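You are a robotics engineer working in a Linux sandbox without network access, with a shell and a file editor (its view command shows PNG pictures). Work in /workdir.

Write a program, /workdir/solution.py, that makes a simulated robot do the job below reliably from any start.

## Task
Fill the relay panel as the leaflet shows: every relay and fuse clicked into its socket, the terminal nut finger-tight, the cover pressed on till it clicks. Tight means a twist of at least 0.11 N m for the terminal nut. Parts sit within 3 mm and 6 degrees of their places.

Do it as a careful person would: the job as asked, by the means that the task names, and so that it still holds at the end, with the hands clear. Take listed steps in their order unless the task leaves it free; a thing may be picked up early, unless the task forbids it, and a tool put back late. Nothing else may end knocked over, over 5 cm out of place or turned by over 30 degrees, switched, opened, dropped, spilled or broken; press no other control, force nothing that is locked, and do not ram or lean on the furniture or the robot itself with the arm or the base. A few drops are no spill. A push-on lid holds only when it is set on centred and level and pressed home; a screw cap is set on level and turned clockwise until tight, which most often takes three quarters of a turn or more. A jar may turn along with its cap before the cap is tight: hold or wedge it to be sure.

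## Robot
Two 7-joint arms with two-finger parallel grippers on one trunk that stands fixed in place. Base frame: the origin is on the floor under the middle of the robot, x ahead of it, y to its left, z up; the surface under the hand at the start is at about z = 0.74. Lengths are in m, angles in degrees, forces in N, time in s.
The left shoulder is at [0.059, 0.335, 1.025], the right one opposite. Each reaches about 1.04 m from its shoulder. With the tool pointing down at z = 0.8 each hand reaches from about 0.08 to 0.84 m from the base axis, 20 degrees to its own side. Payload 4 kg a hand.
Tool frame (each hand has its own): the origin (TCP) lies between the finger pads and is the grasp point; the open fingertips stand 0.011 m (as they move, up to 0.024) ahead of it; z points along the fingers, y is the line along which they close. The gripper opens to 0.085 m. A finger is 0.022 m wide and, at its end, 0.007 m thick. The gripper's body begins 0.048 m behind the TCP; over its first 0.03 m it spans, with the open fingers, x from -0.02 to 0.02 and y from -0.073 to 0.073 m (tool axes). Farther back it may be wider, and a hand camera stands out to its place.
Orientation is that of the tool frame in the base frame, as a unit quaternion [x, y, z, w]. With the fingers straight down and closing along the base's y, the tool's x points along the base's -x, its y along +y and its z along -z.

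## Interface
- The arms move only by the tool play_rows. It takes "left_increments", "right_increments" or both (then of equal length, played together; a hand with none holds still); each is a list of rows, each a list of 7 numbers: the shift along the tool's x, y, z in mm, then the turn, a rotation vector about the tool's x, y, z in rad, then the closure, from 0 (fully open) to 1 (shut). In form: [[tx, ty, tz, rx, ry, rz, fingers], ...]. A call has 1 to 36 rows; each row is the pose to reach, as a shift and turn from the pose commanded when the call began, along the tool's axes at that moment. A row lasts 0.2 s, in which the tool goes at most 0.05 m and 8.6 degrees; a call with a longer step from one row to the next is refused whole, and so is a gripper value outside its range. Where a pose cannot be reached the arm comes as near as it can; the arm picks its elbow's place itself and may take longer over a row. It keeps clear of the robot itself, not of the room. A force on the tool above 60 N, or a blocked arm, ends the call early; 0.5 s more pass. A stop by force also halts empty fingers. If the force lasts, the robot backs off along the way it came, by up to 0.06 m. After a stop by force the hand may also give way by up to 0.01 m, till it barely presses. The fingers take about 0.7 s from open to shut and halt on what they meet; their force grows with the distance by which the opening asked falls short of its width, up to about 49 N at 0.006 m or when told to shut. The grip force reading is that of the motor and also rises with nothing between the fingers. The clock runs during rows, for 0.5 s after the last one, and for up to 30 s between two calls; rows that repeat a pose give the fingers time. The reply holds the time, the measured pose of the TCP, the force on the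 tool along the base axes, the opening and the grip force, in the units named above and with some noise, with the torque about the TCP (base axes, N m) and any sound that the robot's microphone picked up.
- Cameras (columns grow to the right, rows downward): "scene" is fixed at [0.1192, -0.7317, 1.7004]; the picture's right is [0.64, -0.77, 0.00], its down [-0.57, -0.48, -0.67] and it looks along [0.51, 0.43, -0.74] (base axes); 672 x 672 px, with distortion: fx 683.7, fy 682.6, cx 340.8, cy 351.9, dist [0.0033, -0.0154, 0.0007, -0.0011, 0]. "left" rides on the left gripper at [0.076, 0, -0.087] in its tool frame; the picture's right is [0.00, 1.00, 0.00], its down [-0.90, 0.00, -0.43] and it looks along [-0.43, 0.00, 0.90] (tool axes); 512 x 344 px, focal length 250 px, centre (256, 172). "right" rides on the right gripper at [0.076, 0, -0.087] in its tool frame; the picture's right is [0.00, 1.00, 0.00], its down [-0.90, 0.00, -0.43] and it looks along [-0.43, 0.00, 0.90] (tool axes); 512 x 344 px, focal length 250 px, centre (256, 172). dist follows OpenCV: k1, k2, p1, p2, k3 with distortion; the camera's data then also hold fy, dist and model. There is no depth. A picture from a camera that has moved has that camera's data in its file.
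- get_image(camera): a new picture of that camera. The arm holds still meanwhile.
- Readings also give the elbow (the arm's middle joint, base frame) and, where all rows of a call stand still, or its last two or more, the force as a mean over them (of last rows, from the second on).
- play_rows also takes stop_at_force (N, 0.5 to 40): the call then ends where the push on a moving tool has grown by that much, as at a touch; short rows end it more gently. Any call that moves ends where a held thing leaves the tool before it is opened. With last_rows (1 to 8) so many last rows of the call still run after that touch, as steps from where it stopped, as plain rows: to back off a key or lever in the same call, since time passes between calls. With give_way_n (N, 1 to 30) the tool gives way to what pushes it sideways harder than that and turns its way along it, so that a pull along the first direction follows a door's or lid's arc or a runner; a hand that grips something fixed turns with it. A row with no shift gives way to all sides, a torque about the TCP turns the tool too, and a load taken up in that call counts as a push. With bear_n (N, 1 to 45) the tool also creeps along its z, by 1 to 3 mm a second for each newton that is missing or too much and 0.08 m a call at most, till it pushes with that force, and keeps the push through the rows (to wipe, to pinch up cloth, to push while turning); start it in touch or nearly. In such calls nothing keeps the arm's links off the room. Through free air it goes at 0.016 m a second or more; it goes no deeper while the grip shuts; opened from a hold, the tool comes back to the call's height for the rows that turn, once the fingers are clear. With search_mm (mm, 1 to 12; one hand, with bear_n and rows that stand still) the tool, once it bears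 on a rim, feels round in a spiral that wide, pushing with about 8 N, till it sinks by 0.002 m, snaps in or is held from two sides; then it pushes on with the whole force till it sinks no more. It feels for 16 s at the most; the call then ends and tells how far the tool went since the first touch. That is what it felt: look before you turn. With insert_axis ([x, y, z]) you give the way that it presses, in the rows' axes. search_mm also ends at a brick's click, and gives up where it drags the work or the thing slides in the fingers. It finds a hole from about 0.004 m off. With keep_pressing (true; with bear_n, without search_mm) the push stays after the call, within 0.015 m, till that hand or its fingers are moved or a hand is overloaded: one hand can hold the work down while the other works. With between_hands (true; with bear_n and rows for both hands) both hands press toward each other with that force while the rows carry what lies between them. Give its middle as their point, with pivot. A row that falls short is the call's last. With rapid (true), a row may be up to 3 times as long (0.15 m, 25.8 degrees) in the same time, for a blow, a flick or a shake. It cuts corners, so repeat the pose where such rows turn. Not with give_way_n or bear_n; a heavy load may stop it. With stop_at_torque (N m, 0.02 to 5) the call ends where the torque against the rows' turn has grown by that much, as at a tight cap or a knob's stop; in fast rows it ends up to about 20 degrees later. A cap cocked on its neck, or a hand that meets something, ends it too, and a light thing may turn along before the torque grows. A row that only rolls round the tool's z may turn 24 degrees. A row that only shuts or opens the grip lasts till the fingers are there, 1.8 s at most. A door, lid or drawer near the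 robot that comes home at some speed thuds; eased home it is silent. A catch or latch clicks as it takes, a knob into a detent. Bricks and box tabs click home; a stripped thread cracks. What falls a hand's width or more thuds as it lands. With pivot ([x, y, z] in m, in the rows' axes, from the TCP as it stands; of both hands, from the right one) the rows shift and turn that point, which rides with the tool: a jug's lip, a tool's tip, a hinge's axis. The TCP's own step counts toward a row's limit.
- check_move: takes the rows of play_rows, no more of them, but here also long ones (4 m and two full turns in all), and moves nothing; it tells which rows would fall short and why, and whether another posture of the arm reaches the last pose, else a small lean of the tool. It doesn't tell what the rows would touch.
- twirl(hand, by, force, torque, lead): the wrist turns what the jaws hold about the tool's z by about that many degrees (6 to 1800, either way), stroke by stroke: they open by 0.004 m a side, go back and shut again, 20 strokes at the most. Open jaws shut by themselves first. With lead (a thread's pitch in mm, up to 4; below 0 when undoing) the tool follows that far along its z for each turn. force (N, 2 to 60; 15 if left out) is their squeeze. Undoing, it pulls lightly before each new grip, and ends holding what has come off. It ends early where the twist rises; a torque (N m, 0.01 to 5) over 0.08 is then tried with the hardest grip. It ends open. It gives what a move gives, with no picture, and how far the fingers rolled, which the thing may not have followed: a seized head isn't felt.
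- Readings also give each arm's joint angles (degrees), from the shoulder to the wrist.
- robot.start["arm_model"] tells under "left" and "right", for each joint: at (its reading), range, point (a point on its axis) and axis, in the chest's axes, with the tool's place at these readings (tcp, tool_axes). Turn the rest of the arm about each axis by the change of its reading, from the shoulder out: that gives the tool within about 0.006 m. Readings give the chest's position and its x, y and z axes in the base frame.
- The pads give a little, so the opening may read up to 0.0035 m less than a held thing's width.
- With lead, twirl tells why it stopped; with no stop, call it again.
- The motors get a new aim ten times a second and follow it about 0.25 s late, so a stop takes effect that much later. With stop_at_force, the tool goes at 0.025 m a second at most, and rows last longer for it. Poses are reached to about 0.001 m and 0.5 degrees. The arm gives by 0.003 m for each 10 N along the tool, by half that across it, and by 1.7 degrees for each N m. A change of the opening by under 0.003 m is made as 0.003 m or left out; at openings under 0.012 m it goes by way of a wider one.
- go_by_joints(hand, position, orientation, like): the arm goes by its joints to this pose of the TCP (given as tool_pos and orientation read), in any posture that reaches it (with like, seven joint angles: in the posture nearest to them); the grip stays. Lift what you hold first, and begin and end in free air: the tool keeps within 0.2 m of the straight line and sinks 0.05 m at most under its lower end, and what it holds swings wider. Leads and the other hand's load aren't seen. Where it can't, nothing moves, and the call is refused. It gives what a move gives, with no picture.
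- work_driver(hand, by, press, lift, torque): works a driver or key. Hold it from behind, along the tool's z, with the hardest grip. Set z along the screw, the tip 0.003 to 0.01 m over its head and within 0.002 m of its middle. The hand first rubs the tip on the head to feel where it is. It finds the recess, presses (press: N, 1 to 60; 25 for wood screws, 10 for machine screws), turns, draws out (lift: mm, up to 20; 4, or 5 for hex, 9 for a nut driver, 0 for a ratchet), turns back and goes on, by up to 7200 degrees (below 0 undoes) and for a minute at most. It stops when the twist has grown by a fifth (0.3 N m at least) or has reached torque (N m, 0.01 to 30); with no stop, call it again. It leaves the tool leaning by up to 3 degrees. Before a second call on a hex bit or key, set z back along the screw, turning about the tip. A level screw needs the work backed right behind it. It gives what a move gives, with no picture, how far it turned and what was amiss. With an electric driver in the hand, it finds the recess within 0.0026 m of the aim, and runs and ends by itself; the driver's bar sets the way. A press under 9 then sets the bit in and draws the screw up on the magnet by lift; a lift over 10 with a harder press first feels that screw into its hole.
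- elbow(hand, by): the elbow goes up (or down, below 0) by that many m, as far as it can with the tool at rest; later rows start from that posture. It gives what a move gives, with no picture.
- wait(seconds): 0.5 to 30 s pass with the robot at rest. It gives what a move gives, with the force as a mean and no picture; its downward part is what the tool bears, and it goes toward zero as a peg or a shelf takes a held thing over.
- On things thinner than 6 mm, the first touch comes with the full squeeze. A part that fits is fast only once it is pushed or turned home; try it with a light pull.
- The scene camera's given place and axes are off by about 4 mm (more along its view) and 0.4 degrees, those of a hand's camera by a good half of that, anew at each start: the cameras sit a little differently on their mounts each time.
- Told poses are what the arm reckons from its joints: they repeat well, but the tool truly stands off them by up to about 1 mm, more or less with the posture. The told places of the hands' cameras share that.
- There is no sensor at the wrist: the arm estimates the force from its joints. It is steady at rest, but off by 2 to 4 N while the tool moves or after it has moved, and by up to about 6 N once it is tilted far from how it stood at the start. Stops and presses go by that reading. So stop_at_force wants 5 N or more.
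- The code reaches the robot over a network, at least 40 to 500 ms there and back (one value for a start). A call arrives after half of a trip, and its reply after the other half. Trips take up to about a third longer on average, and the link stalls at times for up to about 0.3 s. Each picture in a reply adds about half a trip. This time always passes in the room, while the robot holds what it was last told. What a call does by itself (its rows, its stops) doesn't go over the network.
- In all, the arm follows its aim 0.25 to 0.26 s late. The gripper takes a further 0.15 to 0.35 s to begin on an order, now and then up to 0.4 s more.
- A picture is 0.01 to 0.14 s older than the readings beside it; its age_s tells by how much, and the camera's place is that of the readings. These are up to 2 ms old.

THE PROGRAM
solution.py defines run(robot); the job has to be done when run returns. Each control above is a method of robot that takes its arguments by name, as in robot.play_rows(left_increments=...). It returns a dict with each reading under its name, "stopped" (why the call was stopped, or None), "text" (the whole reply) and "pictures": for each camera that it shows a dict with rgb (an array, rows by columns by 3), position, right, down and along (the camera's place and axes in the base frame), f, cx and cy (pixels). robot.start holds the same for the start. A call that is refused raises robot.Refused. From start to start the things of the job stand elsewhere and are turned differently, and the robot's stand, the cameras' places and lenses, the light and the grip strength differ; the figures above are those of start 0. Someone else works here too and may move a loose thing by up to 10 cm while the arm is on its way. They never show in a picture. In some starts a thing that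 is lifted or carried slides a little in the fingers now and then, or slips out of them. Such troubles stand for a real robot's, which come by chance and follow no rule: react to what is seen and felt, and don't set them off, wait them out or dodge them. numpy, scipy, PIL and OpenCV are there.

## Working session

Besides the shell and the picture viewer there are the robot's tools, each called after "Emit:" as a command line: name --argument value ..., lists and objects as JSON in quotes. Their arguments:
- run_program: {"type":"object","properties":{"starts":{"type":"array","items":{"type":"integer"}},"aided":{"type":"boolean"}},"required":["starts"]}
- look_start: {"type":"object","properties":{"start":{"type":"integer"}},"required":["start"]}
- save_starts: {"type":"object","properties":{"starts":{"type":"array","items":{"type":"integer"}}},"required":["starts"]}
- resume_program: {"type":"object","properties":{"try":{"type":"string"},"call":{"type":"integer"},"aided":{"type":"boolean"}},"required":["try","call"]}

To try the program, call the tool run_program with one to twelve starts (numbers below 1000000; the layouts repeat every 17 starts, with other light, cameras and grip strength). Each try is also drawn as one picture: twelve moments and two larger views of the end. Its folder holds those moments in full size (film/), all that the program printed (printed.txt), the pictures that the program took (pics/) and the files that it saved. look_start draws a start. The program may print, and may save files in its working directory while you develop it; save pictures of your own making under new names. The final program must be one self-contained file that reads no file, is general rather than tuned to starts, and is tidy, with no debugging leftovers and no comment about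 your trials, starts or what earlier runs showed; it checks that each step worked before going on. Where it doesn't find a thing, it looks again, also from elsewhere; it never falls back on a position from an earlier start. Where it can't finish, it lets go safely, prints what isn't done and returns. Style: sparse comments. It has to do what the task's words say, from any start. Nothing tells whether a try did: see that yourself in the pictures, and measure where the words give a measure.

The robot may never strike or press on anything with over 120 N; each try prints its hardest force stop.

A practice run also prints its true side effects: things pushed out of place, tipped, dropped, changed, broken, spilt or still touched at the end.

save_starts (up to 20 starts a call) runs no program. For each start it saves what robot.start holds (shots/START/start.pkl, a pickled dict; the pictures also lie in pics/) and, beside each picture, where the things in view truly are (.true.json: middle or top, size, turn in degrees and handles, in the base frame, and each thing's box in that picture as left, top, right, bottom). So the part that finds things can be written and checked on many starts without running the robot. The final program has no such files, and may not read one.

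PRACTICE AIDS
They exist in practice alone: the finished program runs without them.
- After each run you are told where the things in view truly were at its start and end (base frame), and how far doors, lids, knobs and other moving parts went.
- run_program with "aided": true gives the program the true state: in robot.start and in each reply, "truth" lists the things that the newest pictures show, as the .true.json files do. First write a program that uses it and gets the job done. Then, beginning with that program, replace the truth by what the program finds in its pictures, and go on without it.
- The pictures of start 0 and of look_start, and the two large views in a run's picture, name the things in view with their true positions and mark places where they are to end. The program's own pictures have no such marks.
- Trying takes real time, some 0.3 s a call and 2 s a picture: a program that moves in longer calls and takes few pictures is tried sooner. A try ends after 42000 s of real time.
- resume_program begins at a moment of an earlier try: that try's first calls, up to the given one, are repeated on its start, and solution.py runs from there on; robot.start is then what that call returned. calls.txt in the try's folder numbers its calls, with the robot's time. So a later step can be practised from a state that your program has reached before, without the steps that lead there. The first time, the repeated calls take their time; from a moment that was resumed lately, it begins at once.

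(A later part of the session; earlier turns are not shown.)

```bash
cd /workdir && cat src/f_plan.py src/h_job.py
```

```text
# ---------------------------------------------------------------- keeping clear

TABLE_TOP = (shift(z=TABLE), [box(3000, 3000, (-500, 0))])
HAND_POINTS = np.vstack([skin(b, 16 * MM) for b in HAND_BOXES])


class Solids:
    """Boxes to keep clear of, from a list of (pose, boxes)."""

    def __init__(self, things):
        boxes = [(T, b) for T, group in things for b in group]
        self.R = np.array([T[:3, :3] for T, _ in boxes])
        self.centre = np.array([apply(T, b.mean(0)) for T, b in boxes])
        self.half = np.array([(b[1] - b[0]) / 2 for _, b in boxes])

    def distances(self, points, which=slice(None)):
        over = np.abs((points - self.centre[which, None]) @ self.R[which]) - self.half[which, None]
        return np.linalg.norm(np.maximum(over, 0), axis=2) + np.minimum(over.max(2), 0)

    def clearance(self, points, most=0.03):
        middle = (points.min(0) + points.max(0)) / 2
        near = self.distances(middle[None])[:, 0] < np.linalg.norm(points - middle, axis=1).max() + most
        return min(most, self.distances(points, near).min()) if near.any() else most

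    def admit(self, T, width, tips=MM, rest=5 * MM, spare=0.0):
        """Whether a hand at this pose stays this far from the boxes, its fingertips taken wider by the spare."""
        pads, links = finger_points(round(width, 3), spare)
        return all(self.clearance(apply(T, points), margin + MM) >= margin
                   for points, margin in ((pads, tips), (links, (tips + rest) / 2), (HAND_POINTS, rest)))


@functools.lru_cache(None)
def finger_points(width, spare):
    boxes = finger_boxes(width)
    pads = [skin(b + np.array([[-1, -1, 0], [1, 1, 0]]) * spare, 4 * MM) for b in boxes[0::4] + boxes[1::4]]
    return np.vstack(pads), np.vstack([skin(b, 9 * MM) for b in boxes[2::4] + boxes[3::4]])


def hand(T, width):
    return T, HAND_BOXES + finger_boxes(width)


def is_clear(solids, arm, poses):
    """Whether a hand and its load pass through these poses; they may come near things only at the ends."""
    groups = [*finger_points(round(arm.width, 3), 0.0), HAND_POINTS]
    groups += [apply(arm.load.T, arm.load.kind.skin)] if arm.load else []
    rooms = (min(solids.clearance(apply(T, points)) for points in groups) for T in [poses[0], poses[-1], *poses[1:-1]])
    first, last = next(rooms), next(rooms)
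    way = np.cumsum([np.dot(gap(A, B), (1, MM)) for A, B in zip(poses, poses[1:])])
    needed = np.minimum(0.02, np.minimum(first + 0.15 * way, last + 0.15 * (way[-1] - way))) - 2 * MM
    return all(room >= max(need, min(first, last, 2 * MM) - MM) for room, need in zip(rooms, needed))


def straight(A, B):
    return [A, *between(A, B, 0.015)]


def joint_path(arm, start, end):
    """The poses of a move by the joints, or None if it sags or strays."""
    count = max(2, math.ceil(np.abs(end - start).max() / 0.05))
    poses = [arm.forward(q)[0] for q in np.linspace(start, end, count + 1)]
    places = np.array([T[:3, 3] for T in poses])
    strays = np.linalg.norm(places - np.linspace(places[0], places[-1], count + 1), axis=1).max() > 0.18
    return None if strays or places[:, 2].min() < places[[0, -1], 2].min() - 0.04 else poses


def raised(T, height):
    rise = max(0.0, height - T[2, 3])
    return shift(-rise * ramp(T[0, 3], 0.55, 0.8) * 0.6, 0, rise) @ T


def sighting(eye, yaw, lean=0.0, toward=0.0):
    """The pose of a hand that points down, but for a lean, with its camera at this place."""
    R = Rotation.from_rotvec(np.cross(heading(toward), UP) * math.radians(lean)).as_matrix() @ axes(-UP, heading(yaw))
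    return pose(R, np.array(eye) - R @ CAMERA_AT)


def survey_poses(arm):
    s = arm.sign
    return [sighting((x, s * y, z), s * yaw, lean, s * toward) for x, y, z, yaw, lean, toward in [
        (0.40, 0.40, 1.08, -170, 0, 0), (0.38, 0.12, 1.08, -170, 0, 0), (0.56, 0.05, 1.05, -150, 25, 0),
        (0.58, 0.36, 1.07, -170, 25, 0), (0.56, 0.42, 1.08, -90, 0, 0), (0.56, 0.22, 1.08, -90, 0, 0),
        (0.56, 0.02, 1.08, -90, 0, 0), (0.52, 0.08, 1.08, 0, 0, 0), (0.54, 0.40, 1.08, 0, 0, 0),
        (0.58, 0.36, 1.08, 90, 0, 0), (0.56, 0.14, 1.0, 90, 0, 0)]]


def viewpoints(arm, hover, point, solids, width, count=2, scale=1.0):
    """Poses near a hover pose from which the hand's camera sees a point from other sides."""
    q, options, chosen = arm.solve(hover), [], [hover]
    for x, y, z in itertools.product((0, -40, -75), (-70, -35, 0, 35, 70), (0, -35)):
        T = hover @ shift(x * scale * MM, y * scale * MM, z * MM)
        T[2, 3] = max(T[2, 3], hover[2, 3] - 0.01)
        eye = apply(T, CAMERA_AT)
        ray = (point - eye) @ T[:3, :3] @ CAMERA_AXES
        if ((np.abs(ray[:2]) < ray[2] * np.array([0.8, 0.52])).all() and solids.admit(T, width, 0.015, 0.012)
                and solids.clearance(np.linspace(point, eye, 20)[2:]) > 0 and arm.solve(T, q) is not None):
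            options.append(T)
    for _ in range(min(count, len(options))):
        chosen.append(max(options, key=lambda T: min(angle(*(apply(A, CAMERA_AT) - point for A in (T, C))) for C in chosen)))
    return chosen[::-1]


# ---------------------------------------------------------------- grips

STATION = np.array([0.42, 0.0, TABLE + 0.14])
HOVER = 70 * MM
DRAG_COST = 9.5
# how far each finger stands off the part, the spare room around it, and what so tight a fit costs
ROOM = [(8 * MM, 2.5 * MM, 0.0), (5 * MM, 1.5 * MM, 0.5), (3 * MM, 0.5 * MM, 1.3), (2 * MM, 0.0, 2.2)]


@dataclass(eq=False)
class Grip:
    """A tool pose in a part's frame, and what it is for: "seat", "pass" to the other hand, "move" or "drag"."""
    F: np.ndarray
    width: float
    purpose: str
    cost: float = 0.0
    opening: float = OPEN
    arm: Arm = None
    pull: np.ndarray = None


def jaw_frames(kind):
    """Frames at the part's middle whose y is a line that the jaws can close along, with the width there."""
    size = kind.body[1] - kind.body[0]
    yaws = (0, 45, 90, 135) if kind is NUT else (0, 90)
    return [(shift(*kind.middle) @ turn("z", yaw), size[0 if yaw else 1]) for yaw in yaws]


def squared(part, width, slack=0.0):
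    """A part's pose in the tool frame once jaws at this opening have centred it; None if it cannot be that wide."""
    frames = [A for A, size in jaw_frames(part.kind)
              if -2.5 * MM < width - size < 2 * MM + slack and abs((part.T @ A)[1, 1]) > 0.7]
    if not frames:
        return None
    A = max(frames, key=lambda A: abs((part.T @ A)[1, 1]))
    J = part.T @ A
    R = Rotation.align_vectors([[0, np.sign(J[1, 1]), 0]], [J[:3, 1]])[0].as_matrix()
    return pose(R @ J[:3, :3], J[:3, 3] * (1, 0, 1)) @ inv(shift(*NUT.middle) if part.kind is NUT else A)


def pad_area(kind, F, width):
    """How much of the part's body lies between the pads, in square mm."""
    local = apply(inv(F), kind.filling)
    inside = (np.abs(local[:, 0]) < 11 * MM) & (local[:, 2] < tip(width))
    return inside.mean() * np.prod(kind.body[1] - kind.body[0]) / width / MM ** 2


def top_grips(kind, yaws):
    """Grips from the top by which a part can be seated, the straightest first."""
    hold, reach = {FUSE: (14, 9), RELAY: (18, 8), NUT: (14, 6)}[kind]
    for pitch, yaw in itertools.product((0,) if kind is NUT else (0, 4, -4, 8, -8, 12, -12, 17, -17, 22, -22), yaws):
        width = 2 * kind.body[1, 0 if yaw % 180 else 1]
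        beyond = (reach - 9 * math.sin(math.radians(abs(pitch)))) * MM
        F = shift(z=hold * MM) @ turn("z", yaw) @ turn("y", pitch) @ DOWN @ shift(z=beyond - tip(width))
        yield Grip(F, width, "seat", (pitch / 10) ** 2)


def side_grips(part):
    """All grips from roughly above, with their costs."""
    kind, grips = part.kind, []
    tipped = max(0, angle(part.T[:3, 2], UP) - 50)
    for frame, width in jaw_frames(kind):
        passable = kind is not NUT and width > 20 * MM
        slant = 90 - angle((part.T @ frame)[:3, 1], UP)
        for pitch, share in itertools.product(range(-180, 180, 10), (0, 0.5, 1)):
            skew = share * slant
            if abs(skew) > 35 or (share and abs(skew) < 4):
                continue
            A = frame @ turn("y", pitch) @ DOWN
            A = min((A @ turn("x", s * skew) for s in (1, -1)), key=lambda B: abs((part.T @ B)[2, 1]))
            lean = angle((part.T @ A)[:3, 2], -UP)
            if lean > 56:
                continue
            blades = -np.sign(A[2, 0]) if abs(A[2, 0]) > 0.3 else 0
            passing = passable and abs(pitch) >= 80 and abs(skew) < 9
            for side, depth in itertools.product((-5, 0, 5), (9, 6, 4, 2.5, 1, -0.5, -2, -4)):
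                F = A @ shift(side * MM, 0, depth * MM - tip(width))
                area = pad_area(kind, F, width)
                if area < 30:
                    continue
                cost = (lean / 32) ** 2 + 90 / area + (skew / 11) ** 2 + 0.02 * abs(depth - 6) + (kind is NUT) * max(0, abs(pitch) - tipped) / 12
                cost += 0.05 * abs(side - 5 * blades) + ((abs(pitch) - 95) / 70) ** 2 if passing else 0.03 * abs(side)
                for flip in (0, 180):
                    turned = F @ turn("z", flip)
                    grips.append(Grip(turned, width, "pass" if passing else "move", cost + 0.8 * (passing and turned[2, 0] > 0.3)))
    return grips


def seating(arm, F, width, seat, solids):
    """The tool pose that puts a part so held on its seat, or None."""
    options = []
    for flip in (0, 180) if angle(F[:3, 2], -UP) < 28 else ():
        T = seat @ turn("z", flip) @ F
        q = arm.solve(shift(z=0.05) @ T)
        if q is not None and abs(q[6]) < 2.8 and solids.admit(T, width + 4 * MM, 0.5 * MM):
            options.append((abs(q[6]) + 0.5 * abs(q[6] - arm.q[6]), T))
    return min(options, key=lambda option: option[0])[1] if options else None


def presenting(arm, F):
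    """The pose in which a hand with this grip offers the part's top to the other hand."""
    apart = np.clip(angle(F[:3, 2], -UP), 80, 150)
    lean = turn("x", -arm.sign * apart / 2)
    poses = [lean @ downward((0, 0, 0), yaw) for yaw in (90, -90)]
    T = max(poses, key=lambda T: (T @ inv(F))[:3, 2] @ (0, -arm.sign, 1))
    return shift(*STATION) @ T @ shift(z=-20 * MM)


def taking(arm, part, giver, seat, solids):
    """The grip by which an arm takes a part from the giver's hand (pose, opening) and can seat it, or None."""
    closing = (inv(part.T) @ giver[0])[:3, 1]
    yaws = (0, 180) if abs(closing[0]) > abs(closing[1]) else (90, 270)
    if part.kind is FUSE and yaws != (0, 180):
        return None
    other = Solids([hand(*giver)])
    for grip in top_grips(part.kind, yaws):
        grip.opening = grip.width + 16 * MM
        for shallower in (0, 3 * MM, 6 * MM):
            F = grip.F @ shift(z=-shallower)
            T = part.T @ F
            if not (other.admit(T, grip.opening, 1.8 * MM, 3 * MM) and other.admit(T, grip.width, 1.8 * MM, 3 * MM)):
                continue
            q, grip.F = arm.solve(T), F
            if (q is not None and abs(q[6]) < 2.6 and arm.solve(T @ shift(z=-0.05)) is not None
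                    and solids.admit(T, grip.opening) and seating(arm, F, grip.width, seat, solids) is not None):
                return grip
            break
    return None


def reachable(grip, part, arm, solids):
    """Fills in the arm and the widest opening with which it gets to this grip; False if there is none."""
    T = part.T @ grip.F
    if not arm.in_range(T) or not solids.admit(T, grip.width, 1.2 * MM):
        return False
    for stand_off, spare, cost in ROOM:
        opening = grip.width + 2 * stand_off
        if all(solids.admit(T @ shift(z=-back), opening, 1.2 * MM, spare=spare) for back in (0, 0.02, 0.045, HOVER)):
            q = arm.solve(T)
            if q is None or abs(q[6]) > 2.85 or arm.solve(T @ shift(z=-HOVER), q) is None:
                return False
            grip.arm, grip.opening, grip.cost = arm, opening, grip.cost + cost
            return True
    return False


def times_tried(T, poses):
    return sum(np.linalg.norm(A[:3, 3] - T[:3, 3]) < 0.02 and abs(np.sum(A[:3, 1:3] * T[:3, 1:3], 0)).min() > 0.94
               for A in poses)


def choose_grip(arms, part, seat, solids, failed=()):
    """The best grip on a loose part on its way to a seat (None: just out of the way), or None."""
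    kind, extra = part.kind, {}
    from_top = list(top_grips(kind, {FUSE: (0, 180), RELAY: (0, 90, 180, 270), NUT: range(0, 360, 45)}[kind]))
    for arm in arms:
        seats = (g.cost for g in from_top if seat is not None and seating(arm, g.F, g.width, seat, solids) is not None)
        extra[arm] = min(next(seats, np.inf), 9)
    options = []
    for arm, other in (arms, arms[::-1]):
        far = np.linalg.norm((part.at - arm.shoulder)[:2]) + 30 * max(0.0, -arm.sign * part.at[1] - 0.2)
        for grip in side_grips(part):
            options.append(replace(grip, purpose="move", arm=arm, cost=grip.cost + far + 4.5))
            if grip.purpose == "pass" and extra[other] < 9:
                options.append(replace(grip, arm=arm, cost=grip.cost + far + extra[other]))
        if extra[arm] < 9 and part.T[2, 2] > 0.6:
            options += [replace(grip, arm=arm, cost=grip.cost + far) for grip in from_top]
    for grip in options:
        T = part.T @ grip.F
        grip.cost += 0.07 * (3 - np.sum(grip.arm.aim[:3, :3] * T[:3, :3]))
        grip.cost += 2 * times_tried(T, failed)
    best = None
    for grip in sorted(options, key=lambda grip: grip.cost):
        if best and grip.cost >= best.cost:
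            break
        if not reachable(grip, part, grip.arm, solids) or (best and grip.cost >= best.cost):
            continue
        if grip.purpose == "seat" and kind is not NUT and seating(grip.arm, grip.F, grip.width, seat, solids) is None:
            continue
        if grip.purpose == "pass":
            T = presenting(grip.arm, grip.F)
            held = replace(part, T=T @ inv(grip.F))
            if grip.arm.solve(T) is None or not taking(arms[arms[0] is grip.arm], held, (T, grip.width), seat, solids):
                continue
        best = grip
    return best


def pulls(part, things):
    """Shifts that slide a part to a place with more room or nearer to the robot, the best first."""
    points, options = apply(part.T, part.kind.skin) + 3 * MM * UP, []
    least = min(things.clearance(points), 2 * MM) - MM
    for direction, length in itertools.product(range(0, 360, 20), (0.025, 0.045, 0.08)):
        pull = heading(direction) * length
        x, y, _ = end = part.at + pull
        if 0.3 < x < max(0.79, part.at[0]) and all(things.clearance(points + share * pull) > least
                                                   for share in np.linspace(0.1, 1, 10)):
            room = min(things.distances(end[None]).min(), 0.05)
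            options.append((room - 0.1 * length - 0.5 * max(0, x - 0.73) - 0.5 * max(0, abs(y) - 0.4), pull))
    return [pull for _, pull in sorted(options, key=lambda option: -option[0])]


def dragging(arms, part, pull, solids, failed):
    """The way to set the shut fingertips on a part and draw it along, or None."""
    top = np.r_[part.at[:2], apply(part.T, corners(part.kind.body))[:, 2].max()]
    ends = rectangle(11, 7, tip(0) / MM)
    for lean, aside, arm in itertools.product(range(0, 51, 10), (0, 30, -30), arms):
        for yaw in sorted(range(0, 360, 45), key=lambda yaw: angle(heading(yaw), arm.aim[:3, 0])):
            T = sighting(top, yaw, lean, bearing(top - arm.shoulder) + aside)
            tips = ends @ T[:3, :3].T
            T[:3, 3] = top - tips[tips[:, 2] < tips[:, 2].min() + 2 * MM].mean(0)
            way = [T @ shift(z=-HOVER), T @ shift(z=-0.03), T, shift(*pull / 2) @ T, shift(*pull) @ T]
            if times_tried(T, failed) or not all(arm.in_range(A) and solids.admit(A, 0.0, 2 * MM) for A in way):
                continue
            q = arm.solve(T)
            if q is not None and abs(q[6]) < 2.6 and all(arm.solve(A, q) is not None for A in way):
                return Grip(inv(part.T) @ T, 0.0, "drag", DRAG_COST, 0.0, arm, pull)
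    return None


def resting(arm, spot, solids):
    """The tool pose that lets the hand's load rest at a spot, lying flat (the nut: standing), or None."""
    part = arm.load
    axis = part.T[:3, 2]
    if part.kind in (NUT, COVER):
        up = axis if axis[2] < -0.4 else np.cross(axis, (0, 1, 0)) * -np.sign(axis[0] + 1e-9)
    else:
        faces = part.T[:3, :2].T if part.kind is RELAY else part.T[:3, 1:2].T
        up = min(np.r_[faces, -faces], key=lambda face: face[2])
    lean = math.radians(min(angle(up, -UP), 50))
    up = math.sin(lean) * unit(up * (1, 1, 0)) - math.cos(lean) * UP
    points = np.vstack([apply(part.T, part.kind.tips), HAND_POINTS,
                        *(corners(b) for width in (arm.span, arm.span + 0.012) for b in finger_boxes(width))])
    options = []
    for yaw in range(0, 360, 30):
        T = turn("z", yaw) @ pose(axes(up, (0, 1, 0.1)).T)
        T[:3, 3] = spot - apply(T, part.at) * (1, 1, 0) + (1.5 * MM - apply(T, points)[:, 2].min()) * UP
        q = arm.solve(T)
        if q is not None and arm.solve(shift(z=0.05) @ T, q) is not None and solids.admit(T, arm.span + 0.012, 0.0, MM):
            options.append((np.abs(q - arm.q).max() + 0.5 * abs(q[6]), T))
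    return min(options, key=lambda option: option[0])[1] if options else None


def cover_grip(arms, cover, seat, solids):
    """A grip on the cover's handle: straight, to seat it, or else askew, to move it nearer. None if there is none."""
    width = 2 * COVER.body[1, 1]
    for skew, pitch in sorted(itertools.product(range(-30, 31, 6), range(-30, 31, 6)), key=lambda a: 6 * abs(a[0]) + abs(a[1])):
        options = []
        for arm, flip in itertools.product(arms, (0, 180)):
            height = 57 * MM + 0.011 * abs(math.sin(math.radians(pitch))) + 0.026 * abs(math.sin(math.radians(skew)))
            F = shift(z=height) @ turn("z", flip) @ turn("y", pitch) @ turn("x", skew) @ DOWN @ shift(z=-tip(width))
            T = cover.T @ F
            q = arm.solve(T)
            if q is None or abs(q[6]) > 2.85 or arm.solve(T @ shift(z=-0.1), q) is None or not solids.admit(T, 0.04, 0.0):
                continue
            seats = not skew and seating(arm, F, width, seat, solids) is not None
            cost = 10 * (not seats) + 3 * np.linalg.norm(cover.at - arm.shoulder) + 0.2 * abs(q[6])
            options.append(Grip(F, width, "seat" if seats else "move", cost, 0.04, arm))
        if options:
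            return min(options, key=lambda grip: grip.cost)
    return None


# ---------------------------------------------------------------- moving and looking

class Worker:
    def __init__(self, robot):
        self.rig, self.bench = Rig(robot), Bench()
        self.random = np.random.default_rng(1)

    def solids(self, arm, but=None):
        """All that an arm has to keep clear of, the other hand included."""
        other = self.rig.other(arm)
        load = [(other.T @ other.load.T, other.load.kind.boxes)] if other.load else []
        return self.bench.solids(but, [hand(other.T, other.width), *load])

    def travel(self, arm, T, detour=True):
        """Goes to a pose by the lowest way that is clear."""
        rig, solids = self.rig, self.solids(arm)
        near = np.less(gap(arm.aim, T), (0.2, 25)).all() and arm.solve(T, arm.q) is not None
        if near and is_clear(solids, arm, straight(arm.aim, T)):
            with suppress(Refusal):
                return rig.move(arm, T)
        goal = arm.solve(T)
        if goal is None:
            raise Trouble(f"a pose is out of the {arm.side} arm's reach")
        for height in (0, 0.87, 0.91, 0.96, 1.02, 1.09):
            start, end = raised(arm.aim, height), raised(T, height)
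            q0, q1 = arm.solve(start, arm.q) if height else arm.q, arm.solve(end, goal)
            path = q0 is not None and q1 is not None and joint_path(arm, q0, q1)
            if path and is_clear(solids, arm, straight(arm.aim, start) + path + straight(end, T)):
                self.note(height=height) if height > 0.9 else None  # dev
                try:
                    rig.move(arm, start)
                    rig.swing(arm, end, q1)
                except Refusal:
                    continue
                return rig.move(arm, T)
        self.note(detour=np.round(T[:3, 3], 2))  # dev
        if not detour:
            raise Trouble(f"the {arm.side} arm finds no clear way")
        self.travel(arm, downward((0.42, arm.sign * 0.3, 1.0), bearing(T[:3, 0])), False)
        return self.travel(arm, T, False)

    def park(self, arm):
        place = np.array([0.29, arm.sign * 0.48, 1.02])
        if np.linalg.norm(arm.T[:3, 3] - place) > 0.03:
            q = arm.solve(downward(place, 0))
            q[6] = np.clip(0, arm.q[6] - 1, arm.q[6] + 1)
            self.travel(arm, arm.forward(q)[0])

    def go(self, arm, T):
        self.park(self.rig.other(arm))
        self.travel(arm, T)

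    def develop(self, arm, shot):
        picture, hands = shot
        view = View(picture, arm.camera)
        for T, boxes in hands:
            view.block(T, boxes)
        return view

    def look(self, arm, but=None):
        view = self.develop(arm, self.rig.shoot(arm))
        self.bench.block_out([view], but)
        return view

    def look_around(self, arm, hover, point, width, but=None, **spread):
        """Views of a point from several sides; the hand ends at the hover pose."""
        views = []
        self.park(self.rig.other(arm))
        for T in viewpoints(arm, hover, point, self.solids(arm), width, **spread):
            self.travel(arm, T)
            self.rig.grip(arm, width)
            views.append(self.look(arm, but))
        return views

    def survey(self):
        """Looks over the whole table with both hands' cameras, from other places each time."""
        rig, bench, views = self.rig, self.bench, []
        offset = self.random.uniform(-1, 1, 3) * (0.04, 0.05, 0.02) * (rig.arms[0].camera is not None)
        for arm in rig.arms[::-1]:
            shots = []
            rig.grip(arm, OPEN)
            for T in survey_poses(arm):
                if arm.solve(shift(*offset) @ T) is not None:
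                    self.go(arm, shift(*offset) @ T)
                    shots.append(rig.shoot(arm))
            arm.camera = arm.camera or Camera(table_colour([picture for picture, _ in shots]))
            views += [self.develop(arm, shot) for shot in shots]
        bench.find_fixtures(views, [arm.camera for arm in rig.arms])
        bench.loose = []
        bench.discover(views)

    def search_near(self, point):
        """Looks for missing parts around a point."""
        arm = min(self.rig.arms, key=lambda arm: np.linalg.norm(arm.shoulder - point))
        point = np.array([np.clip(point[0], 0.38, 0.72), np.clip(point[1], -0.55, 0.55), TABLE])
        for yaw in (0, -90 * arm.sign):
            missing = self.bench.missing()
            views = self.look_around(arm, downward(point + 0.17 * UP, yaw), point, OPEN, count=3, scale=1.5)
            self.bench.discover(views)
            if self.bench.missing() != missing:
                return

    def look_at_load(self, arm, holder):
        """A view by an arm's camera, placed in the frame of the tool that holds a load."""
        view = self.look(arm)
        view.told = inv(holder.T) @ view.told
        return view

    def measure_load(self, arm, views, spread):
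        part = arm.load
        T, part.quality = fit_load(views, part, spread)
        T = squared(replace(part, T=T), arm.span)
        part.T = part.T if T is None else T
```

```bash
cd /workdir && cat src/i_steps.py src/z_dev.py
```

```text
# ---------------------------------------------------------------- the job

class Job(Worker):
    def __init__(self, robot):
        super().__init__(robot)
        self.failed = []
        self.measured = self.doubted = False

    @contextmanager
    def trying(self, T):
        """Notes a grip that went wrong, so that another is chosen next time."""
        try:
            yield
        except Trouble:
            self.failed.append(T)
            raise

    def reach_for(self, arm, T, name):
        self.rig.move(arm, T @ shift(z=-0.03), 0.02)
        if self.rig.feel(arm, T) > 2.5 * MM:
            raise Trouble(f"the fingers met something on their way to the {name}")

    def close_on(self, arm, part, slack=0.0):
        """Shuts the fingers on a part, and takes it as the load if the opening fits it."""
        self.rig.grip(arm, 0)
        load = replace(part, T=inv(arm.T) @ part.T)
        load.T = squared(load, arm.width, slack)
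        if load.T is None:
            raise Trouble(f"the fingers did not get the {part.name} (opening {arm.width / MM:.0f} mm)")
        arm.load, arm.span = load, arm.width - slack / 2

    def lift(self, arm, way):
        name = arm.load.name
        if self.rig.feel(arm, shift(*way) @ arm.aim, 5 * MM, 15) > 8 * MM:
            self.rig.release(arm, 5 * MM)
            raise Trouble(f"the {name} does not come free")

    def plan(self, part, seat):
        """The best grip on a loose part, or else the way to drag it to where it can be gripped; or None."""
        arms, solids = self.rig.arms, self.bench.solids(part)

        def grip_at(pull):
            grip = choose_grip(arms, replace(part, T=shift(*pull) @ part.T), seat, solids, self.failed)
            return grip if grip and grip.cost < DRAG_COST else None

        grip = choose_grip(arms, part, seat, solids, self.failed)
        if grip is None or grip.cost > DRAG_COST:
            ways = pulls(part, Solids(self.bench.things(part)))[:8]
            for pull in itertools.chain(filter(grip_at, ways), ways):
                if drag := dragging(arms, part, pull, solids, self.failed):
                    return drag
        return grip

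    def size_up(self, part, grip, seat):
        """Measures a part from near, and gives the grip that suits it as it lies."""
        for _ in range(3):
            arm, T, before = grip.arm, part.T @ grip.F, part.at
            with self.trying(T):
                self.bench.update(self.look_around(arm, T @ shift(z=-HOVER), before, grip.opening), before)
            if part not in self.bench.loose:
                self.rig.lost_at = before
                raise Trouble(f"the {part.name} is not where it was seen")
            grip = self.plan(part, seat)
            if grip is None:
                raise Trouble(f"there is no room to grip the {part.name}")
            if grip.arm is arm and np.linalg.norm(part.at - before) < 0.015:
                break
        return grip

    def drag(self, part, grip):
        rig, arm, T = self.rig, grip.arm, part.T @ grip.F
        rig.move(arm, T @ shift(z=-0.03), 0.02)
        self.reach_for(arm, shift(z=6 * MM) @ T, part.name)
        if rig.feel(arm, shift(z=-6 * MM) @ T, MM, 6) < 1.5 * MM:
            raise Trouble(f"the fingertips did not meet the {part.name}")
        rig.move(arm, shift(z=-2 * MM) @ arm.aim)
        short = rig.feel(arm, shift(*grip.pull) @ arm.aim, 4 * MM, 15)
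        part.T = shift(*grip.pull - short * unit(grip.pull)) @ part.T
        rig.move(arm, shift(z=0.015) @ arm.aim, 0.01)

    def pick(self, part, grip, seat):
        rig, bench = self.rig, self.bench
        grip = self.size_up(part, grip, seat)
        arm, T = grip.arm, part.T @ grip.F
        with self.trying(T):
            self.go(arm, T @ shift(z=-HOVER))
            rig.grip(arm, grip.opening)
            try:
                with rig.visiting(arm, grip.opening):
                    if grip.purpose == "drag":
                        return self.drag(part, grip)
                    self.reach_for(arm, T, part.name)
                    self.close_on(arm, part)
                    bench.loose.remove(part)
                    self.lift(arm, 0.02 * (part.T[:3, 2] if part.T[2, 2] > 0.9 else UP))
            except Trouble:
                rig.lost_at = part.at
                bench.update(self.look_around(arm, T @ shift(z=-HOVER - 0.03), part.at, grip.opening), part.at)
                raise
        self.measured = grip.purpose == "seat"
        if grip.purpose == "move":
            self.lay_down(arm)

    def lay_down(self, arm):
        rig = self.rig
        T = resting(arm, self.bench.free_spot(), self.bench.solids())
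        if T is None:
            raise Trouble(f"there is no place to put the {arm.load.name} down")
        self.go(arm, shift(z=0.05) @ T)
        with rig.visiting(arm):
            rig.move(arm, shift(z=0.015) @ T, 0.02)
            rig.feel(arm, T, 1.5 * MM, 6)
            self.bench.loose.append(replace(arm.load, T=arm.T @ arm.load.T))
            rig.release(arm, 0.012)

    def locate(self, kind, colour):
        """The loose parts of this sort; where none is known, it looks for them."""
        rig, bench = self.rig, self.bench
        for search in (None, lambda: rig.lost_at is None or self.search_near(rig.lost_at), self.survey):
            if search:
                search()
                rig.lost_at = None
            if parts := [part for part in bench.loose if (part.kind, part.colour) == (kind, colour)]:
                return parts
        bench.ruled_out = []
        raise Stuck(f"no {Part(kind, colour, None).name} is to be seen")

    def fetch(self, kind, colour, seat):
        """Picks up such a part, or else does what brings that nearer."""
        parts = self.locate(kind, colour)
        if plans := [(grip, part) for part in parts if (grip := self.plan(part, seat))]:
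            grip, part = min(plans, key=lambda plan: plan[0].cost - 2 * plan[1].quality)
            return self.pick(part, grip, seat)
        pairs = [(np.linalg.norm(part.at - other.at), other) for part in parts for other in self.bench.loose]
        for distance, other in sorted(pairs, key=lambda pair: pair[0]):
            if 0 < distance < 0.06 and (grip := self.plan(other, None)):
                return self.pick(other, grip, None)
        self.failed = []
        self.bench.loose = [part for part in self.bench.loose if part not in parts]
        raise Stuck(f"the {parts[0].name} cannot be gripped")

    def hand_over(self, giver, seat):
        """The other hand takes the part by its top."""
        rig, taker = self.rig, self.rig.other(giver)

        def choose():
            part = replace(giver.load, T=giver.T @ giver.load.T)
            grip = taking(taker, part, (giver.T, giver.span), seat, self.bench.solids())
            if grip is None:
                raise Trouble(f"the {part.name} cannot be handed over as it is held")
            return part, grip, part.T @ grip.F

        self.go(giver, presenting(giver, inv(giver.load.T)))
        views = [self.look_at_load(giver, giver)]
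        part, grip, T = choose()
        for stand in (T @ shift(-0.045, 0, -0.07), T @ shift(0.02, 0, -0.055)):
            if taker.solve(stand) is not None:
                self.travel(taker, stand)
                rig.grip(taker, grip.opening)
                views.append(self.look_at_load(taker, giver))
        self.measure_load(giver, views, (1, 1, 2.5))
        part, grip, T = choose()
        self.travel(taker, T @ shift(z=-0.045))
        rig.grip(taker, grip.opening)
        with rig.visiting(taker, grip.opening):
            self.reach_for(taker, T, part.name)
            self.close_on(taker, part, 4 * MM)
            try:
                rig.release(giver, 0.018)
            finally:
                rig.move(giver, giver.aim @ shift(z=-0.06), 0.02)
            taker.span = taker.width
            self.measure_load(taker, [self.look_at_load(arm, taker) for arm in (giver, taker)], (1, 2, 1.5))
        self.measured = True

    def examine(self, arm):
        """Shows a part that is held by its top to the other hand's camera."""
        other = self.rig.other(arm)
        T = shift(*STATION) @ turn("x", -arm.sign * 45) @ downward((0, 0, 0), 0) @ shift(z=-20 * MM)
        self.go(arm, T)
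        eye = shift(*apply(T, arm.load.at)) @ turn("x", arm.sign * 45) @ downward((0, 0, 0), -90 * arm.sign)
        self.travel(other, eye @ shift(z=-0.085))
        self.rig.grip(other, 0.05)
        self.measure_load(arm, [self.look_at_load(each, arm) for each in (other, arm)], (3, 3, 6))
        self.measured = True

    def line_up(self, arm, place):
        """Hovers with the load over its place on the panel; gives the tool pose at which it sits there."""
        bench, part = self.bench, arm.load
        T = seating(arm, inv(part.T), arm.span, bench.panel @ place, bench.solids())
        self.go(arm, shift(z=0.065 if part.kind is COVER else 0.05) @ T)
        view = self.look_at_load(arm, arm)
        seen = fit_load([view], part, (1, 1, 2), False)[0]
        pixels = [view.project(apply(A, corners(part.kind.body)))[0] for A in (part.T, seen)]
        moved = np.linalg.norm(pixels[1] - pixels[0], axis=1).mean()
        self.note(moved=moved, by=untwist(seen @ inv(part.T)) * (1e3, 1e3, 1e3, 57, 57, 57) if part.kind is COVER else 0)  # dev
        self.doubted = moved > 4.5 and not self.doubted and part.kind is not COVER
        if self.doubted:
            self.measured = False
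            raise Trouble(f"the {part.name} has slid in the fingers")
        view.block(part.T, [grown(b, 2 * MM) for b in part.kind.boxes])
        view.told = arm.T @ view.told
        panel, = adjust([view], [PANEL], [bench.panel], (1.5, 1.5, 0, 0, 0, 0.2), (4, 3, 2, 2, 1.5, 1.5))
        return panel @ inv(bench.panel) @ T

    def lower(self, arm, T, least, most):
        """Lowers the load toward its seat till it touches, which has to be between these heights over it."""
        self.rig.move(arm, shift(z=most + 0.01) @ T, 0.02)
        self.rig.move(arm, shift(z=most + MM) @ T, 5 * MM)
        height = self.rig.feel(arm, T, MM, 6)
        if not least <= height < most:
            raise Trouble(f"the {arm.load.name} does not stand right on its place")
        return height

    def insert(self, arm, place):
        """Presses a relay or fuse into its socket till it clicks."""
        rig, part = self.rig, arm.load
        T = self.line_up(arm, place)
        self.measured, rig.sounds = False, ""
        with rig.visiting(arm):
            self.lower(arm, T, 0, 0.0145)
            rig.wiggle_in(arm)
            if not rig.clicked() and arm.T[2, 3] - T[2, 3] < 7 * MM:
                rig.shove(arm)
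            if not rig.clicked():
                raise Trouble(f"the {part.name} did not click into its socket")
            self.bench.seated.append(replace(part, T=self.bench.panel @ place))
            rig.release(arm, 7 * MM if part.kind is FUSE else 4 * MM)
            rig.move(arm, shift(z=0.03) @ arm.aim, 0.015)

    def screw_on(self, arm, place):
        """Sets the nut on its stud and turns it tight, in eighths of a turn since fuses stand next to it."""
        rig, part = self.rig, arm.load
        T = self.line_up(arm, place)
        self.measured = False
        with rig.visiting(arm):
            height = self.lower(arm, T, 4 * MM, 0.013)
            start, arm.load = arm.aim.copy(), None

            def stroke(depth, degrees):
                rig.move(arm, start @ shift(z=np.clip(depth, 0, height)) @ turn("z", max(0, -degrees)))
                return rig.twirl(arm, degrees)

            depth, tight = 0.0, 0
            while tight < 2 and depth < height + 3 * MM:
                tight = tight + 1 if stroke(depth, 45) else 0
                depth += LEAD / 8
            self.note(height=height, depth=depth)  # dev
            if tight < 2 or depth < height - 2.5 * MM:
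                for back in np.arange(min(depth, height), -MM, -LEAD / 8):
                    stroke(back, -45)
                self.close_on(arm, replace(part, T=arm.T @ part.T))
                self.lift(arm, 0.02 * UP)
                raise Trouble("the nut did not run down its thread")
            self.bench.seated.append(replace(part, T=self.bench.panel @ place))
            rig.move(arm, shift(z=0.03) @ arm.aim, 0.015)

    def fetch_cover(self, seat):
        """Takes the cover by its handle; from too far away it is first drawn nearer."""
        rig, bench = self.rig, self.bench
        if bench.cover is None:
            self.survey()
        for looked in (False, True):
            cover = bench.cover
            grip = cover and cover_grip(rig.arms, cover, seat, bench.solids())
            if grip is None:
                bench.cover = None
                raise Stuck("the cover is out of sight or out of reach")
            arm, T = grip.arm, cover.T @ grip.F
            if not looked and not bench.update_cover(self.look_around(arm, T @ shift(z=-0.1), cover.at, grip.opening, cover)):
                raise Trouble("the cover is not where it was seen")
        self.go(arm, T @ shift(z=-0.05))
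        rig.grip(arm, grip.opening)
        with rig.visiting(arm, grip.opening):
            self.reach_for(arm, T, "cover")
            if grip.purpose == "seat":
                self.close_on(arm, cover)
                bench.cover, self.measured = None, True
                self.lift(arm, 0.04 * UP)
            else:
                rig.grip(arm, 0.022)
                rig.feel(arm, shift(*0.08 * unit((STATION - cover.at) * (1, 0.2, 0))) @ T, 5 * MM, 12)
                cover.T = arm.T @ inv(grip.F)
                rig.grip(arm, grip.opening)
                rig.move(arm, shift(z=0.04) @ arm.aim, 0.01)

    def press_on(self, arm, place):
        """Sets the cover on the panel and presses it home."""
        rig, part = self.rig, arm.load
        T = self.line_up(arm, place)
        rig.sounds = ""
        with rig.visiting(arm):
            if self.lower(arm, T, 0, 0.02) > 4.5 * MM:
                rig.wiggle_in(arm)
            if not rig.clicked() and arm.T[2, 3] - T[2, 3] < 5 * MM:
                rig.shove(arm)
            if not rig.clicked():
                raise Trouble("the cover did not click on")
            self.bench.seated.append(replace(part, T=self.bench.panel @ place))
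            rig.release(arm, 0.03)

    def fit(self, kind, colour, place):
        """Takes such a part step by step to its place on the panel; tells whether it got there."""
        rig, bench, count, setbacks = self.rig, self.bench, len(self.bench.seated), 0
        seat = bench.panel @ place
        for _ in range(16):
            arm = rig.holder()
            try:
                if arm is None:
                    setbacks = 0
                    self.fetch_cover(seat) if kind is COVER else self.fetch(kind, colour, seat)
                elif setbacks > 2 or (arm.load.kind, arm.load.colour) != (kind, colour):
                    self.lay_down(arm)
                elif seating(arm, inv(arm.load.T), arm.span, seat, bench.solids()) is not None:
                    if not self.measured:
                        self.examine(arm)
                    else:
                        {NUT: self.screw_on, COVER: self.press_on}.get(kind, self.insert)(arm, place)
                elif kind is NUT or angle(arm.load.T[:3, 2], -UP) < 60:
                    self.lay_down(arm)
                else:
                    self.hand_over(arm, seat)
            except Trouble as trouble:
                print(f"Setback: {trouble}.")
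                setbacks += 1
                if isinstance(trouble, Stuck):
                    break
            if len(bench.seated) > count:
                return True
        return False

    def insist(self, action, *arguments):
        for _ in range(3):
            try:
                return action(*arguments)
            except Trouble as trouble:
                print(f"Setback: {trouble}.")

    def work(self):
        steps = [list(step) for step in STEPS]
        self.insist(self.survey)
        for step in steps if self.bench.panel is not None else ():
            for _ in range(3):
                step[:] = [item for item in step if not self.fit(*item)]
            if step:
                break
        self.insist(lambda: self.rig.holder() and self.lay_down(self.rig.holder()))
        for arm in self.rig.arms:
            self.insist(self.park, arm)
        undone = [Part(kind, colour, None).name for step in steps for kind, colour, _ in step]
        print(f"Not done: {', '.join(undone)}." if undone else "All parts are in, the nut is tight and the cover is on.")


def run(robot):
    Job(robot).work()


# ======== development tracing
import pickle, time, traceback, builtins
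LIMIT = None
class Stop(BaseException): pass
class Recorder:
    def __init__(s, robot):
        s.r, s.start, s.Refused, s.log, s.truth, s.clock = robot, robot.start, robot.Refused, [], {}, 0.0
        s.last = None
    def __getattr__(s, name):
        def call(**kw):
            try: r = getattr(s.r, name)(**kw)
            except s.Refused as x:
                s.log.append((name, kw, str(x))); log('REFUSED', name, str(x)[:150]); raise
            k = dict(r); k['pictures'] = {c: {a: b for a, b in p.items() if a != 'rgb'} for c, p in (r.get('pictures') or {}).items()}
            s.log.append((name, kw, k)); s.clock = r.get('clock', s.clock)
            if name == 'twirl' and 'stopped' in r['text']: log('  .', r['text'].splitlines()[-3:])
            if name == 'get_image': s.last = r.get('truth')
            heard = [l for l in r['text'].splitlines() if l.startswith('heard')]
            why = (r.get('stopped') or '')
            if (why and 'as much as was asked' not in why and 'it sank' not in why) or heard: log('  .', name, '' if 'it sank' in why else why[:110], *heard)
            return r
        return call
REC = None; LOG = None; DEPTH = [0]
def log(*a):
    LOG.write(f'{len(REC.log):4d} {REC.clock:6.1f} ' + ' ' * DEPTH[0] + ' '.join(str(x) for x in a) + '\n'); LOG.flush()
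def print(*a): log('!!', *a)
def versus(part, T=None):
    T = part.T if T is None else T
    c = apply(T, [0, 0, {RELAY: .007, FUSE: .0055, NUT: .0095, COVER: .0385}[part.kind]])
    ts = [t for t in REC.last or [] if part.kind.name in t['name'] and (part.kind in (NUT, COVER) or part.colour in t['name'])]
    out = f'{part.name} at {np.round(c, 3)} q{part.quality:.2f} tilt{angle(T[:3, 2], UP):.0f}'
    if ts:
        t = min(ts, key=lambda t: np.linalg.norm(c - t['centre'])); out += f" err {np.round((c - t['centre']) * 1e3, 1)} t{t.get('tilt')}"
    return out
def traced(cls, name, before=None, after=None):
    f = getattr(cls, name)
    def g(self, *a, **k):
        if before: log(name, before(self, *a, **k))
        DEPTH[0] += 1
        try: r = f(self, *a, **k)
        finally: DEPTH[0] -= 1
        if after and (text := after(self, r, *a, **k)): log(name, '->', text)
        return r
    setattr(cls, name, g)
def gtext(g, part): return g and f'{g.arm.side} {g.purpose} c{g.cost:.1f} w{g.width * 1e3:.0f} o{g.opening * 1e3:.0f} lean{angle((part.T @ g.F)[:3, 2], -UP):.0f}' + ('' if g.pull is None else f' pull{np.round(g.pull * 1e3)}')
CASES = []
def fields(p): return p.kind.name, p.colour, p.T.copy()
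def trace():
    shoot, develop, measure, update = Rig.shoot, Worker.develop, Worker.measure_load, Bench.update
    def shoot2(s, arm):
        r = shoot(s, arm); r[0]['index'] = len(REC.log); return r
    def develop2(s, arm, shot):
        v = develop(s, arm, shot); v.index = shot[0]['index']; return v
    def measure2(s, arm, views, *a, **k):
        c = dict(tag='load', spread=a[0], views=[v.index for v in views], side=arm.side, before=fields(arm.load), span=arm.span); CASES.append(c)
        r = measure(s, arm, views, *a, **k); c['after'] = fields(arm.load); return r
    def update2(s, views, around):
        c = dict(tag='update', views=[v.index for v in views], around=around, before=[fields(p) for p in s.loose], fixtures=s.fixtures()); CASES.append(c)
        r = update(s, views, around); c['after'] = [fields(p) for p in s.loose]; return r
    Rig.shoot, Worker.develop, Worker.measure_load, Bench.update = shoot2, develop2, measure2, update2
    Worker.note = lambda s, **k: log('note', *(f'{a}={np.round(b, 4)}' for a, b in k.items()))
    traced(Worker, 'survey', lambda s: '', lambda s, r: f'missing {[(k.name, c) for k, c in s.bench.missing().elements()]}')
    traced(Worker, 'search_near', lambda s, p: np.round(p, 3), lambda s, r, p: f'missing {[(k.name, c) for k, c in s.bench.missing().elements()]}')
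    traced(Worker, 'measure_load', None, lambda s, r, arm, *a, **k: versus(arm.load, arm.T @ arm.load.T) + f' in hand {np.round(arm.load.at * 1e3, 1)} {angle(arm.load.T[:3, 2], -UP):.1f}')
    traced(Job, 'plan', None, lambda s, g, part, seat: f'{versus(part)} {gtext(g, part)}')
    traced(Job, 'pick', lambda s, p, g, seat: p.name)
    traced(Job, 'close_on', None, lambda s, r, arm, *a: f'{arm.width * 1e3:.1f} F{arm.force}')
    for n in ('hand_over', 'lay_down', 'examine', 'insert', 'screw_on', 'press_on'): traced(Job, n, lambda s, arm, *a: arm.side)
    def lined(s, T, arm, place):
        CASES.append(dict(tag='hover', views=[max(i + 1 for i, e in enumerate(REC.log) if e[0] == 'get_image')], side=arm.side, before=fields(arm.load), span=arm.span, fixtures=s.bench.fixtures(), place=place))
        s.T_seat = T; return f'correction {np.round((T[:3, 3] - arm.aim[:3, 3] + [0, 0, .05]) * 1e3, 1)}'
    traced(Job, 'line_up', None, lined)
    traced(Rig, 'feel', None, lambda s, r, arm, T, *a: r > .0012 and a[-1:] != (40,) and f'short {r * 1e3:.1f} {np.round((arm.T[:3, 3] - T[:3, 3]) * 1e3, 1)}')
    for n in ('wiggle_in', 'shove'): traced(Rig, n, None, lambda s, r, arm, *a, **k: f'off {np.round((arm.T[:3, 3] - JOB.T_seat[:3, 3]) * 1e3, 1)} F{arm.force}')
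    traced(Job, 'fetch_cover', lambda s, seat: s.bench.cover and versus(s.bench.cover), lambda s, r, seat: s.bench.cover and versus(s.bench.cover))
    def fit0(s, kind, colour, *a):
        if LIMIT is not None and len(s.bench.seated) >= LIMIT: raise Stop()
        return f'==== {colour} {kind.name}'
    traced(Job, 'fit', fit0)
JOB = None
def final_look():
    arm = JOB.rig.arms[1]; JOB.travel(arm, downward(JOB.bench.panel[:3, 3] + (-.08, 0, .33), 0)); JOB.look(arm)
    log('END', JOB.bench.panel[:2, 3].round(4), [(t['centre'], t['yaw'], t['tilt']) for t in REC.last or [] if 'cover' in t['name'] or 'nut' in t['name']])
def run(robot, path='log.txt'):
    global REC, LOG, JOB
    REC, LOG, t0 = Recorder(robot), open(path, 'w'), time.time()
    trace(); JOB = Job(REC)
    try: JOB.work(); final_look()
    except Stop: pass
    except Exception: log(traceback.format_exc()); builtins.print(traceback.format_exc()[-400:])
    finally:
        if path == 'log.txt': pickle.dump((robot.start, REC.log), open('record.pkl', 'wb'))
        pickle.dump(dict(cases=CASES, cams={a.side: a.camera and vars(a.camera) for a in JOB.rig.arms}, panel=JOB.bench.panel), open(path.replace('log.txt', 'cases.pkl'), 'wb'))
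    builtins.print(f'seated {len(JOB.bench.seated)} clock {REC.clock:.0f} real {time.time() - t0:.0f} cpu {time.process_time():.0f}')
```

```bash
cd /workdir && cat dev.py | head -80; grep -h END runs/013_*/log.txt | cut -c1-150; ls runs/013_start15 runs/013_start15/film
```

```text
import glob, pickle, time, sys
from vw import sheet, crop, load
exec(''.join(open(f).read() for f in sorted(glob.glob('/workdir/src/[a-y]_*.py'))))
np.set_printoptions(suppress=True,linewidth=200,precision=3); cv2.setNumThreads(1)
def mkviews(S,grey=None):
    if grey is None: grey={c:Camera(table_colour([p for p in S if p['cam']==c])) for c in SIDES}
    V=[]
    for p in S:
        v=View(p,grey[p['cam']]); v.raw=p['rgb']; v.cam=p['cam']
        for side in SIDES:
            v.block(p['T'][side],[grown(b,MM) for b in finger_boxes(p['width'][side])]+(HAND_BOXES[:1] if side==p['cam'] else HAND_BOXES))
        V.append(v)
    return V
def truths(S):
    out={}
    for p in S:
        for t in p['truth'] or []:
            out[(t['name'],*np.round(t['centre'][:2],2))]=t
    o=[]
    for t in out.values():
        if not any(u['name']==t['name'] and np.linalg.norm(np.subtract(u['centre'],t['centre']))<.006 for u in o): o.append(t)
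    return o
def drawshape(v,shape,T,r=None,s=None,col=(0,255,255),im=None):
    P=apply(T,shape.points); eye=apply(inv(T),v.eye)[None]
    vis=((eye@shape.one.T>(shape.one*shape.points).sum(1))|(eye@shape.two.T>(shape.two*shape.points).sum(1)))[0]
    vis[shape.wire]=~hidden(shape.points[shape.wire],eye,shape.core)[0]
    c,d=v.project(apply(T,shape.middle))
    if r is None: c,r,s=np.array([256,172.]),np.array([256,172]),s or 1
    else: r=r*v.f/d; s=s/(2*r)
    if im is None: im=crop(v.raw,c,r,s*1.0001)
    for p,a,l in zip(P[vis],shape.along[vis]@T[:3,:3].T,shape.length[vis]):
        U,d=v.project(np.array([p-a*l*.25,p+a*l*.25]))
        if d.min()<.02: continue
        U=np.clip((U-c+r)*s*16,-1e6,1e6).astype(int)
        cv2.line(im,tuple(U[0]),tuple(U[1]),col,1,cv2.LINE_AA,4)
    return im
def tname(t): return ('red',NUT) if 'nut' in t['name'] else (t['name'].split()[0],RELAY if 'relay' in t['name'] else FUSE)
def tparts(S): return [t for t in truths(S) if not any(k in t['name'] for k in('cover','leaf','holder'))]
def tcentre(p): return apply(p.T,[0,0,{RELAY:.007,FUSE:.0055,NUT:.0095,COVER:.0385}[p.kind]])

KIND={k.name:k for k in (RELAY,FUSE,NUT,COVER)}
def mkpart(f): return Part(KIND[f[0]],f[1],f[2].copy())
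class Run:
    def __init__(s,name):
        s.d='/workdir/runs/'+name; s.start,s.L=load(s.d+'/record.pkl'); c=load(s.d+'/cases.pkl'); s.cases=c['cases']; s.panel=c['panel']
        s.cams={k:Camera(**v) for k,v in c['cams'].items()}
    def state(s,i):
        r=next(e[2] for e in s.L[i-1::-1] if e[0]!='get_image' and not isinstance(e[2],str))
        return {h:(pose(Rotation.from_quat(r[h+'_orientation']).as_matrix(),r[h+'_tool_pos']),r[h+'_gripper_width']) for h in SIDES}
    def rgb(s,i):
        P=sorted(glob.glob(s.d+'/pics/*.png'),key=lambda f:int(f.split('/')[-1].split('_')[0]))[3:]
        return cv2.imread(P[sum(e[0]=='get_image' for e in s.L[:i])-1])[...,::-1].copy()
    def view(s,i,holder=None,fixtures=(),grow=MM):
        _,kw,r=s.L[i-1]; c=kw['camera']; p=dict(r['pictures'][c],rgb=s.rgb(i)); v=View(p,s.cams[c]); v.raw=p['rgb']; v.truth=r.get('truth'); v.cam=c; v.hands=st=s.state(i)
        for h in SIDES: v.block(st[h][0],[grown(b,grow) for b in finger_boxes(st[h][1])]+HAND_BOXES[:1 if h==c else None])
        for T,b in fixtures: v.block(T,b)
        if holder: v.told=inv(st[holder][0])@v.told
        return v
def truth_of(views,part,T):
    c=tcentre(replace(part,T=T))
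    ts=[t for v in views for t in v.truth or [] if part.kind.name in t['name'] and (part.kind in (NUT,COVER) or part.colour in t['name'])]
    t=min(ts[::-1],key=lambda t:np.linalg.norm(c-t['centre'])) if ts else None
    return t
def mkbench(R,c,key='after'):
    b=Bench(); b.panel=R.panel; b.fixtures=lambda but=None:list(c['fixtures']); b.loose=[mkpart(f) for f in c[key]]; return b
def case_before(R,i,tag='update'): return [c for c in R.cases if c['tag']==tag and c['views'][-1]<=i][-1]
def arms_of(R): return [Arm(R.start,s) for s in SIDES]
 924 2159.6 END [ 0.6202 -0.1104] [([0.592, -0.222, 0.794], -81.0, 0)]
 876 1992.0 END [ 0.6192 -0.0094] [([0.592, -0.122, 0.794], -179.0, 0)]
1044 2456.4 END [ 0.62   -0.2091] [([0.592, -0.322, 0.794], 0.0, 0)]
 934 2312.9 END [ 0.6698 -0.1096] [([0.642, -0.222, 0.794], 136.0, 0)]
1027 2146.4 END [ 0.6202 -0.1601] [([0.592, -0.272, 0.794], -179.0, 0)]
 486 1002.7 END [ 0.6706 -0.0088] [([0.718, -0.286, 0.749], -158.0, 0)]
1303 2715.1 END [ 0.6684 -0.1102] [([0.642, -0.222, 0.794], -45.0, 0)]
 990 2379.6 END [ 0.62   -0.2089] [([0.592, -0.322, 0.794], 46.0, 0)]
1022 2480.8 END [ 0.6189 -0.11  ] [([0.592, -0.222, 0.794], -43.0, 0)]
 896 1897.1 END [ 0.6194 -0.1096] [([0.592, -0.222, 0.794], 150.0, 0)]
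 881 1939.1 END [ 0.6193 -0.0097] [([0.592, -0.122, 0.794], 91.0, 0)]
1270 2461.1 END [ 0.6202 -0.0599] [([0.58, -0.487, 0.778], -158.0, 0)]
runs/013_start15:
calls.txt
cases.pkl
film
film.png
log.txt
pics
printed.txt
record.pkl
solution.py

runs/013_start15/film:
00_0s.png
01_27s.png
02_70s.png
03_130s.png
04_167s.png
05_215s.png
06_311s.png
07_388s.png
08_485s.png
09_611s.png
10_869s.png
11_1003s.png
```

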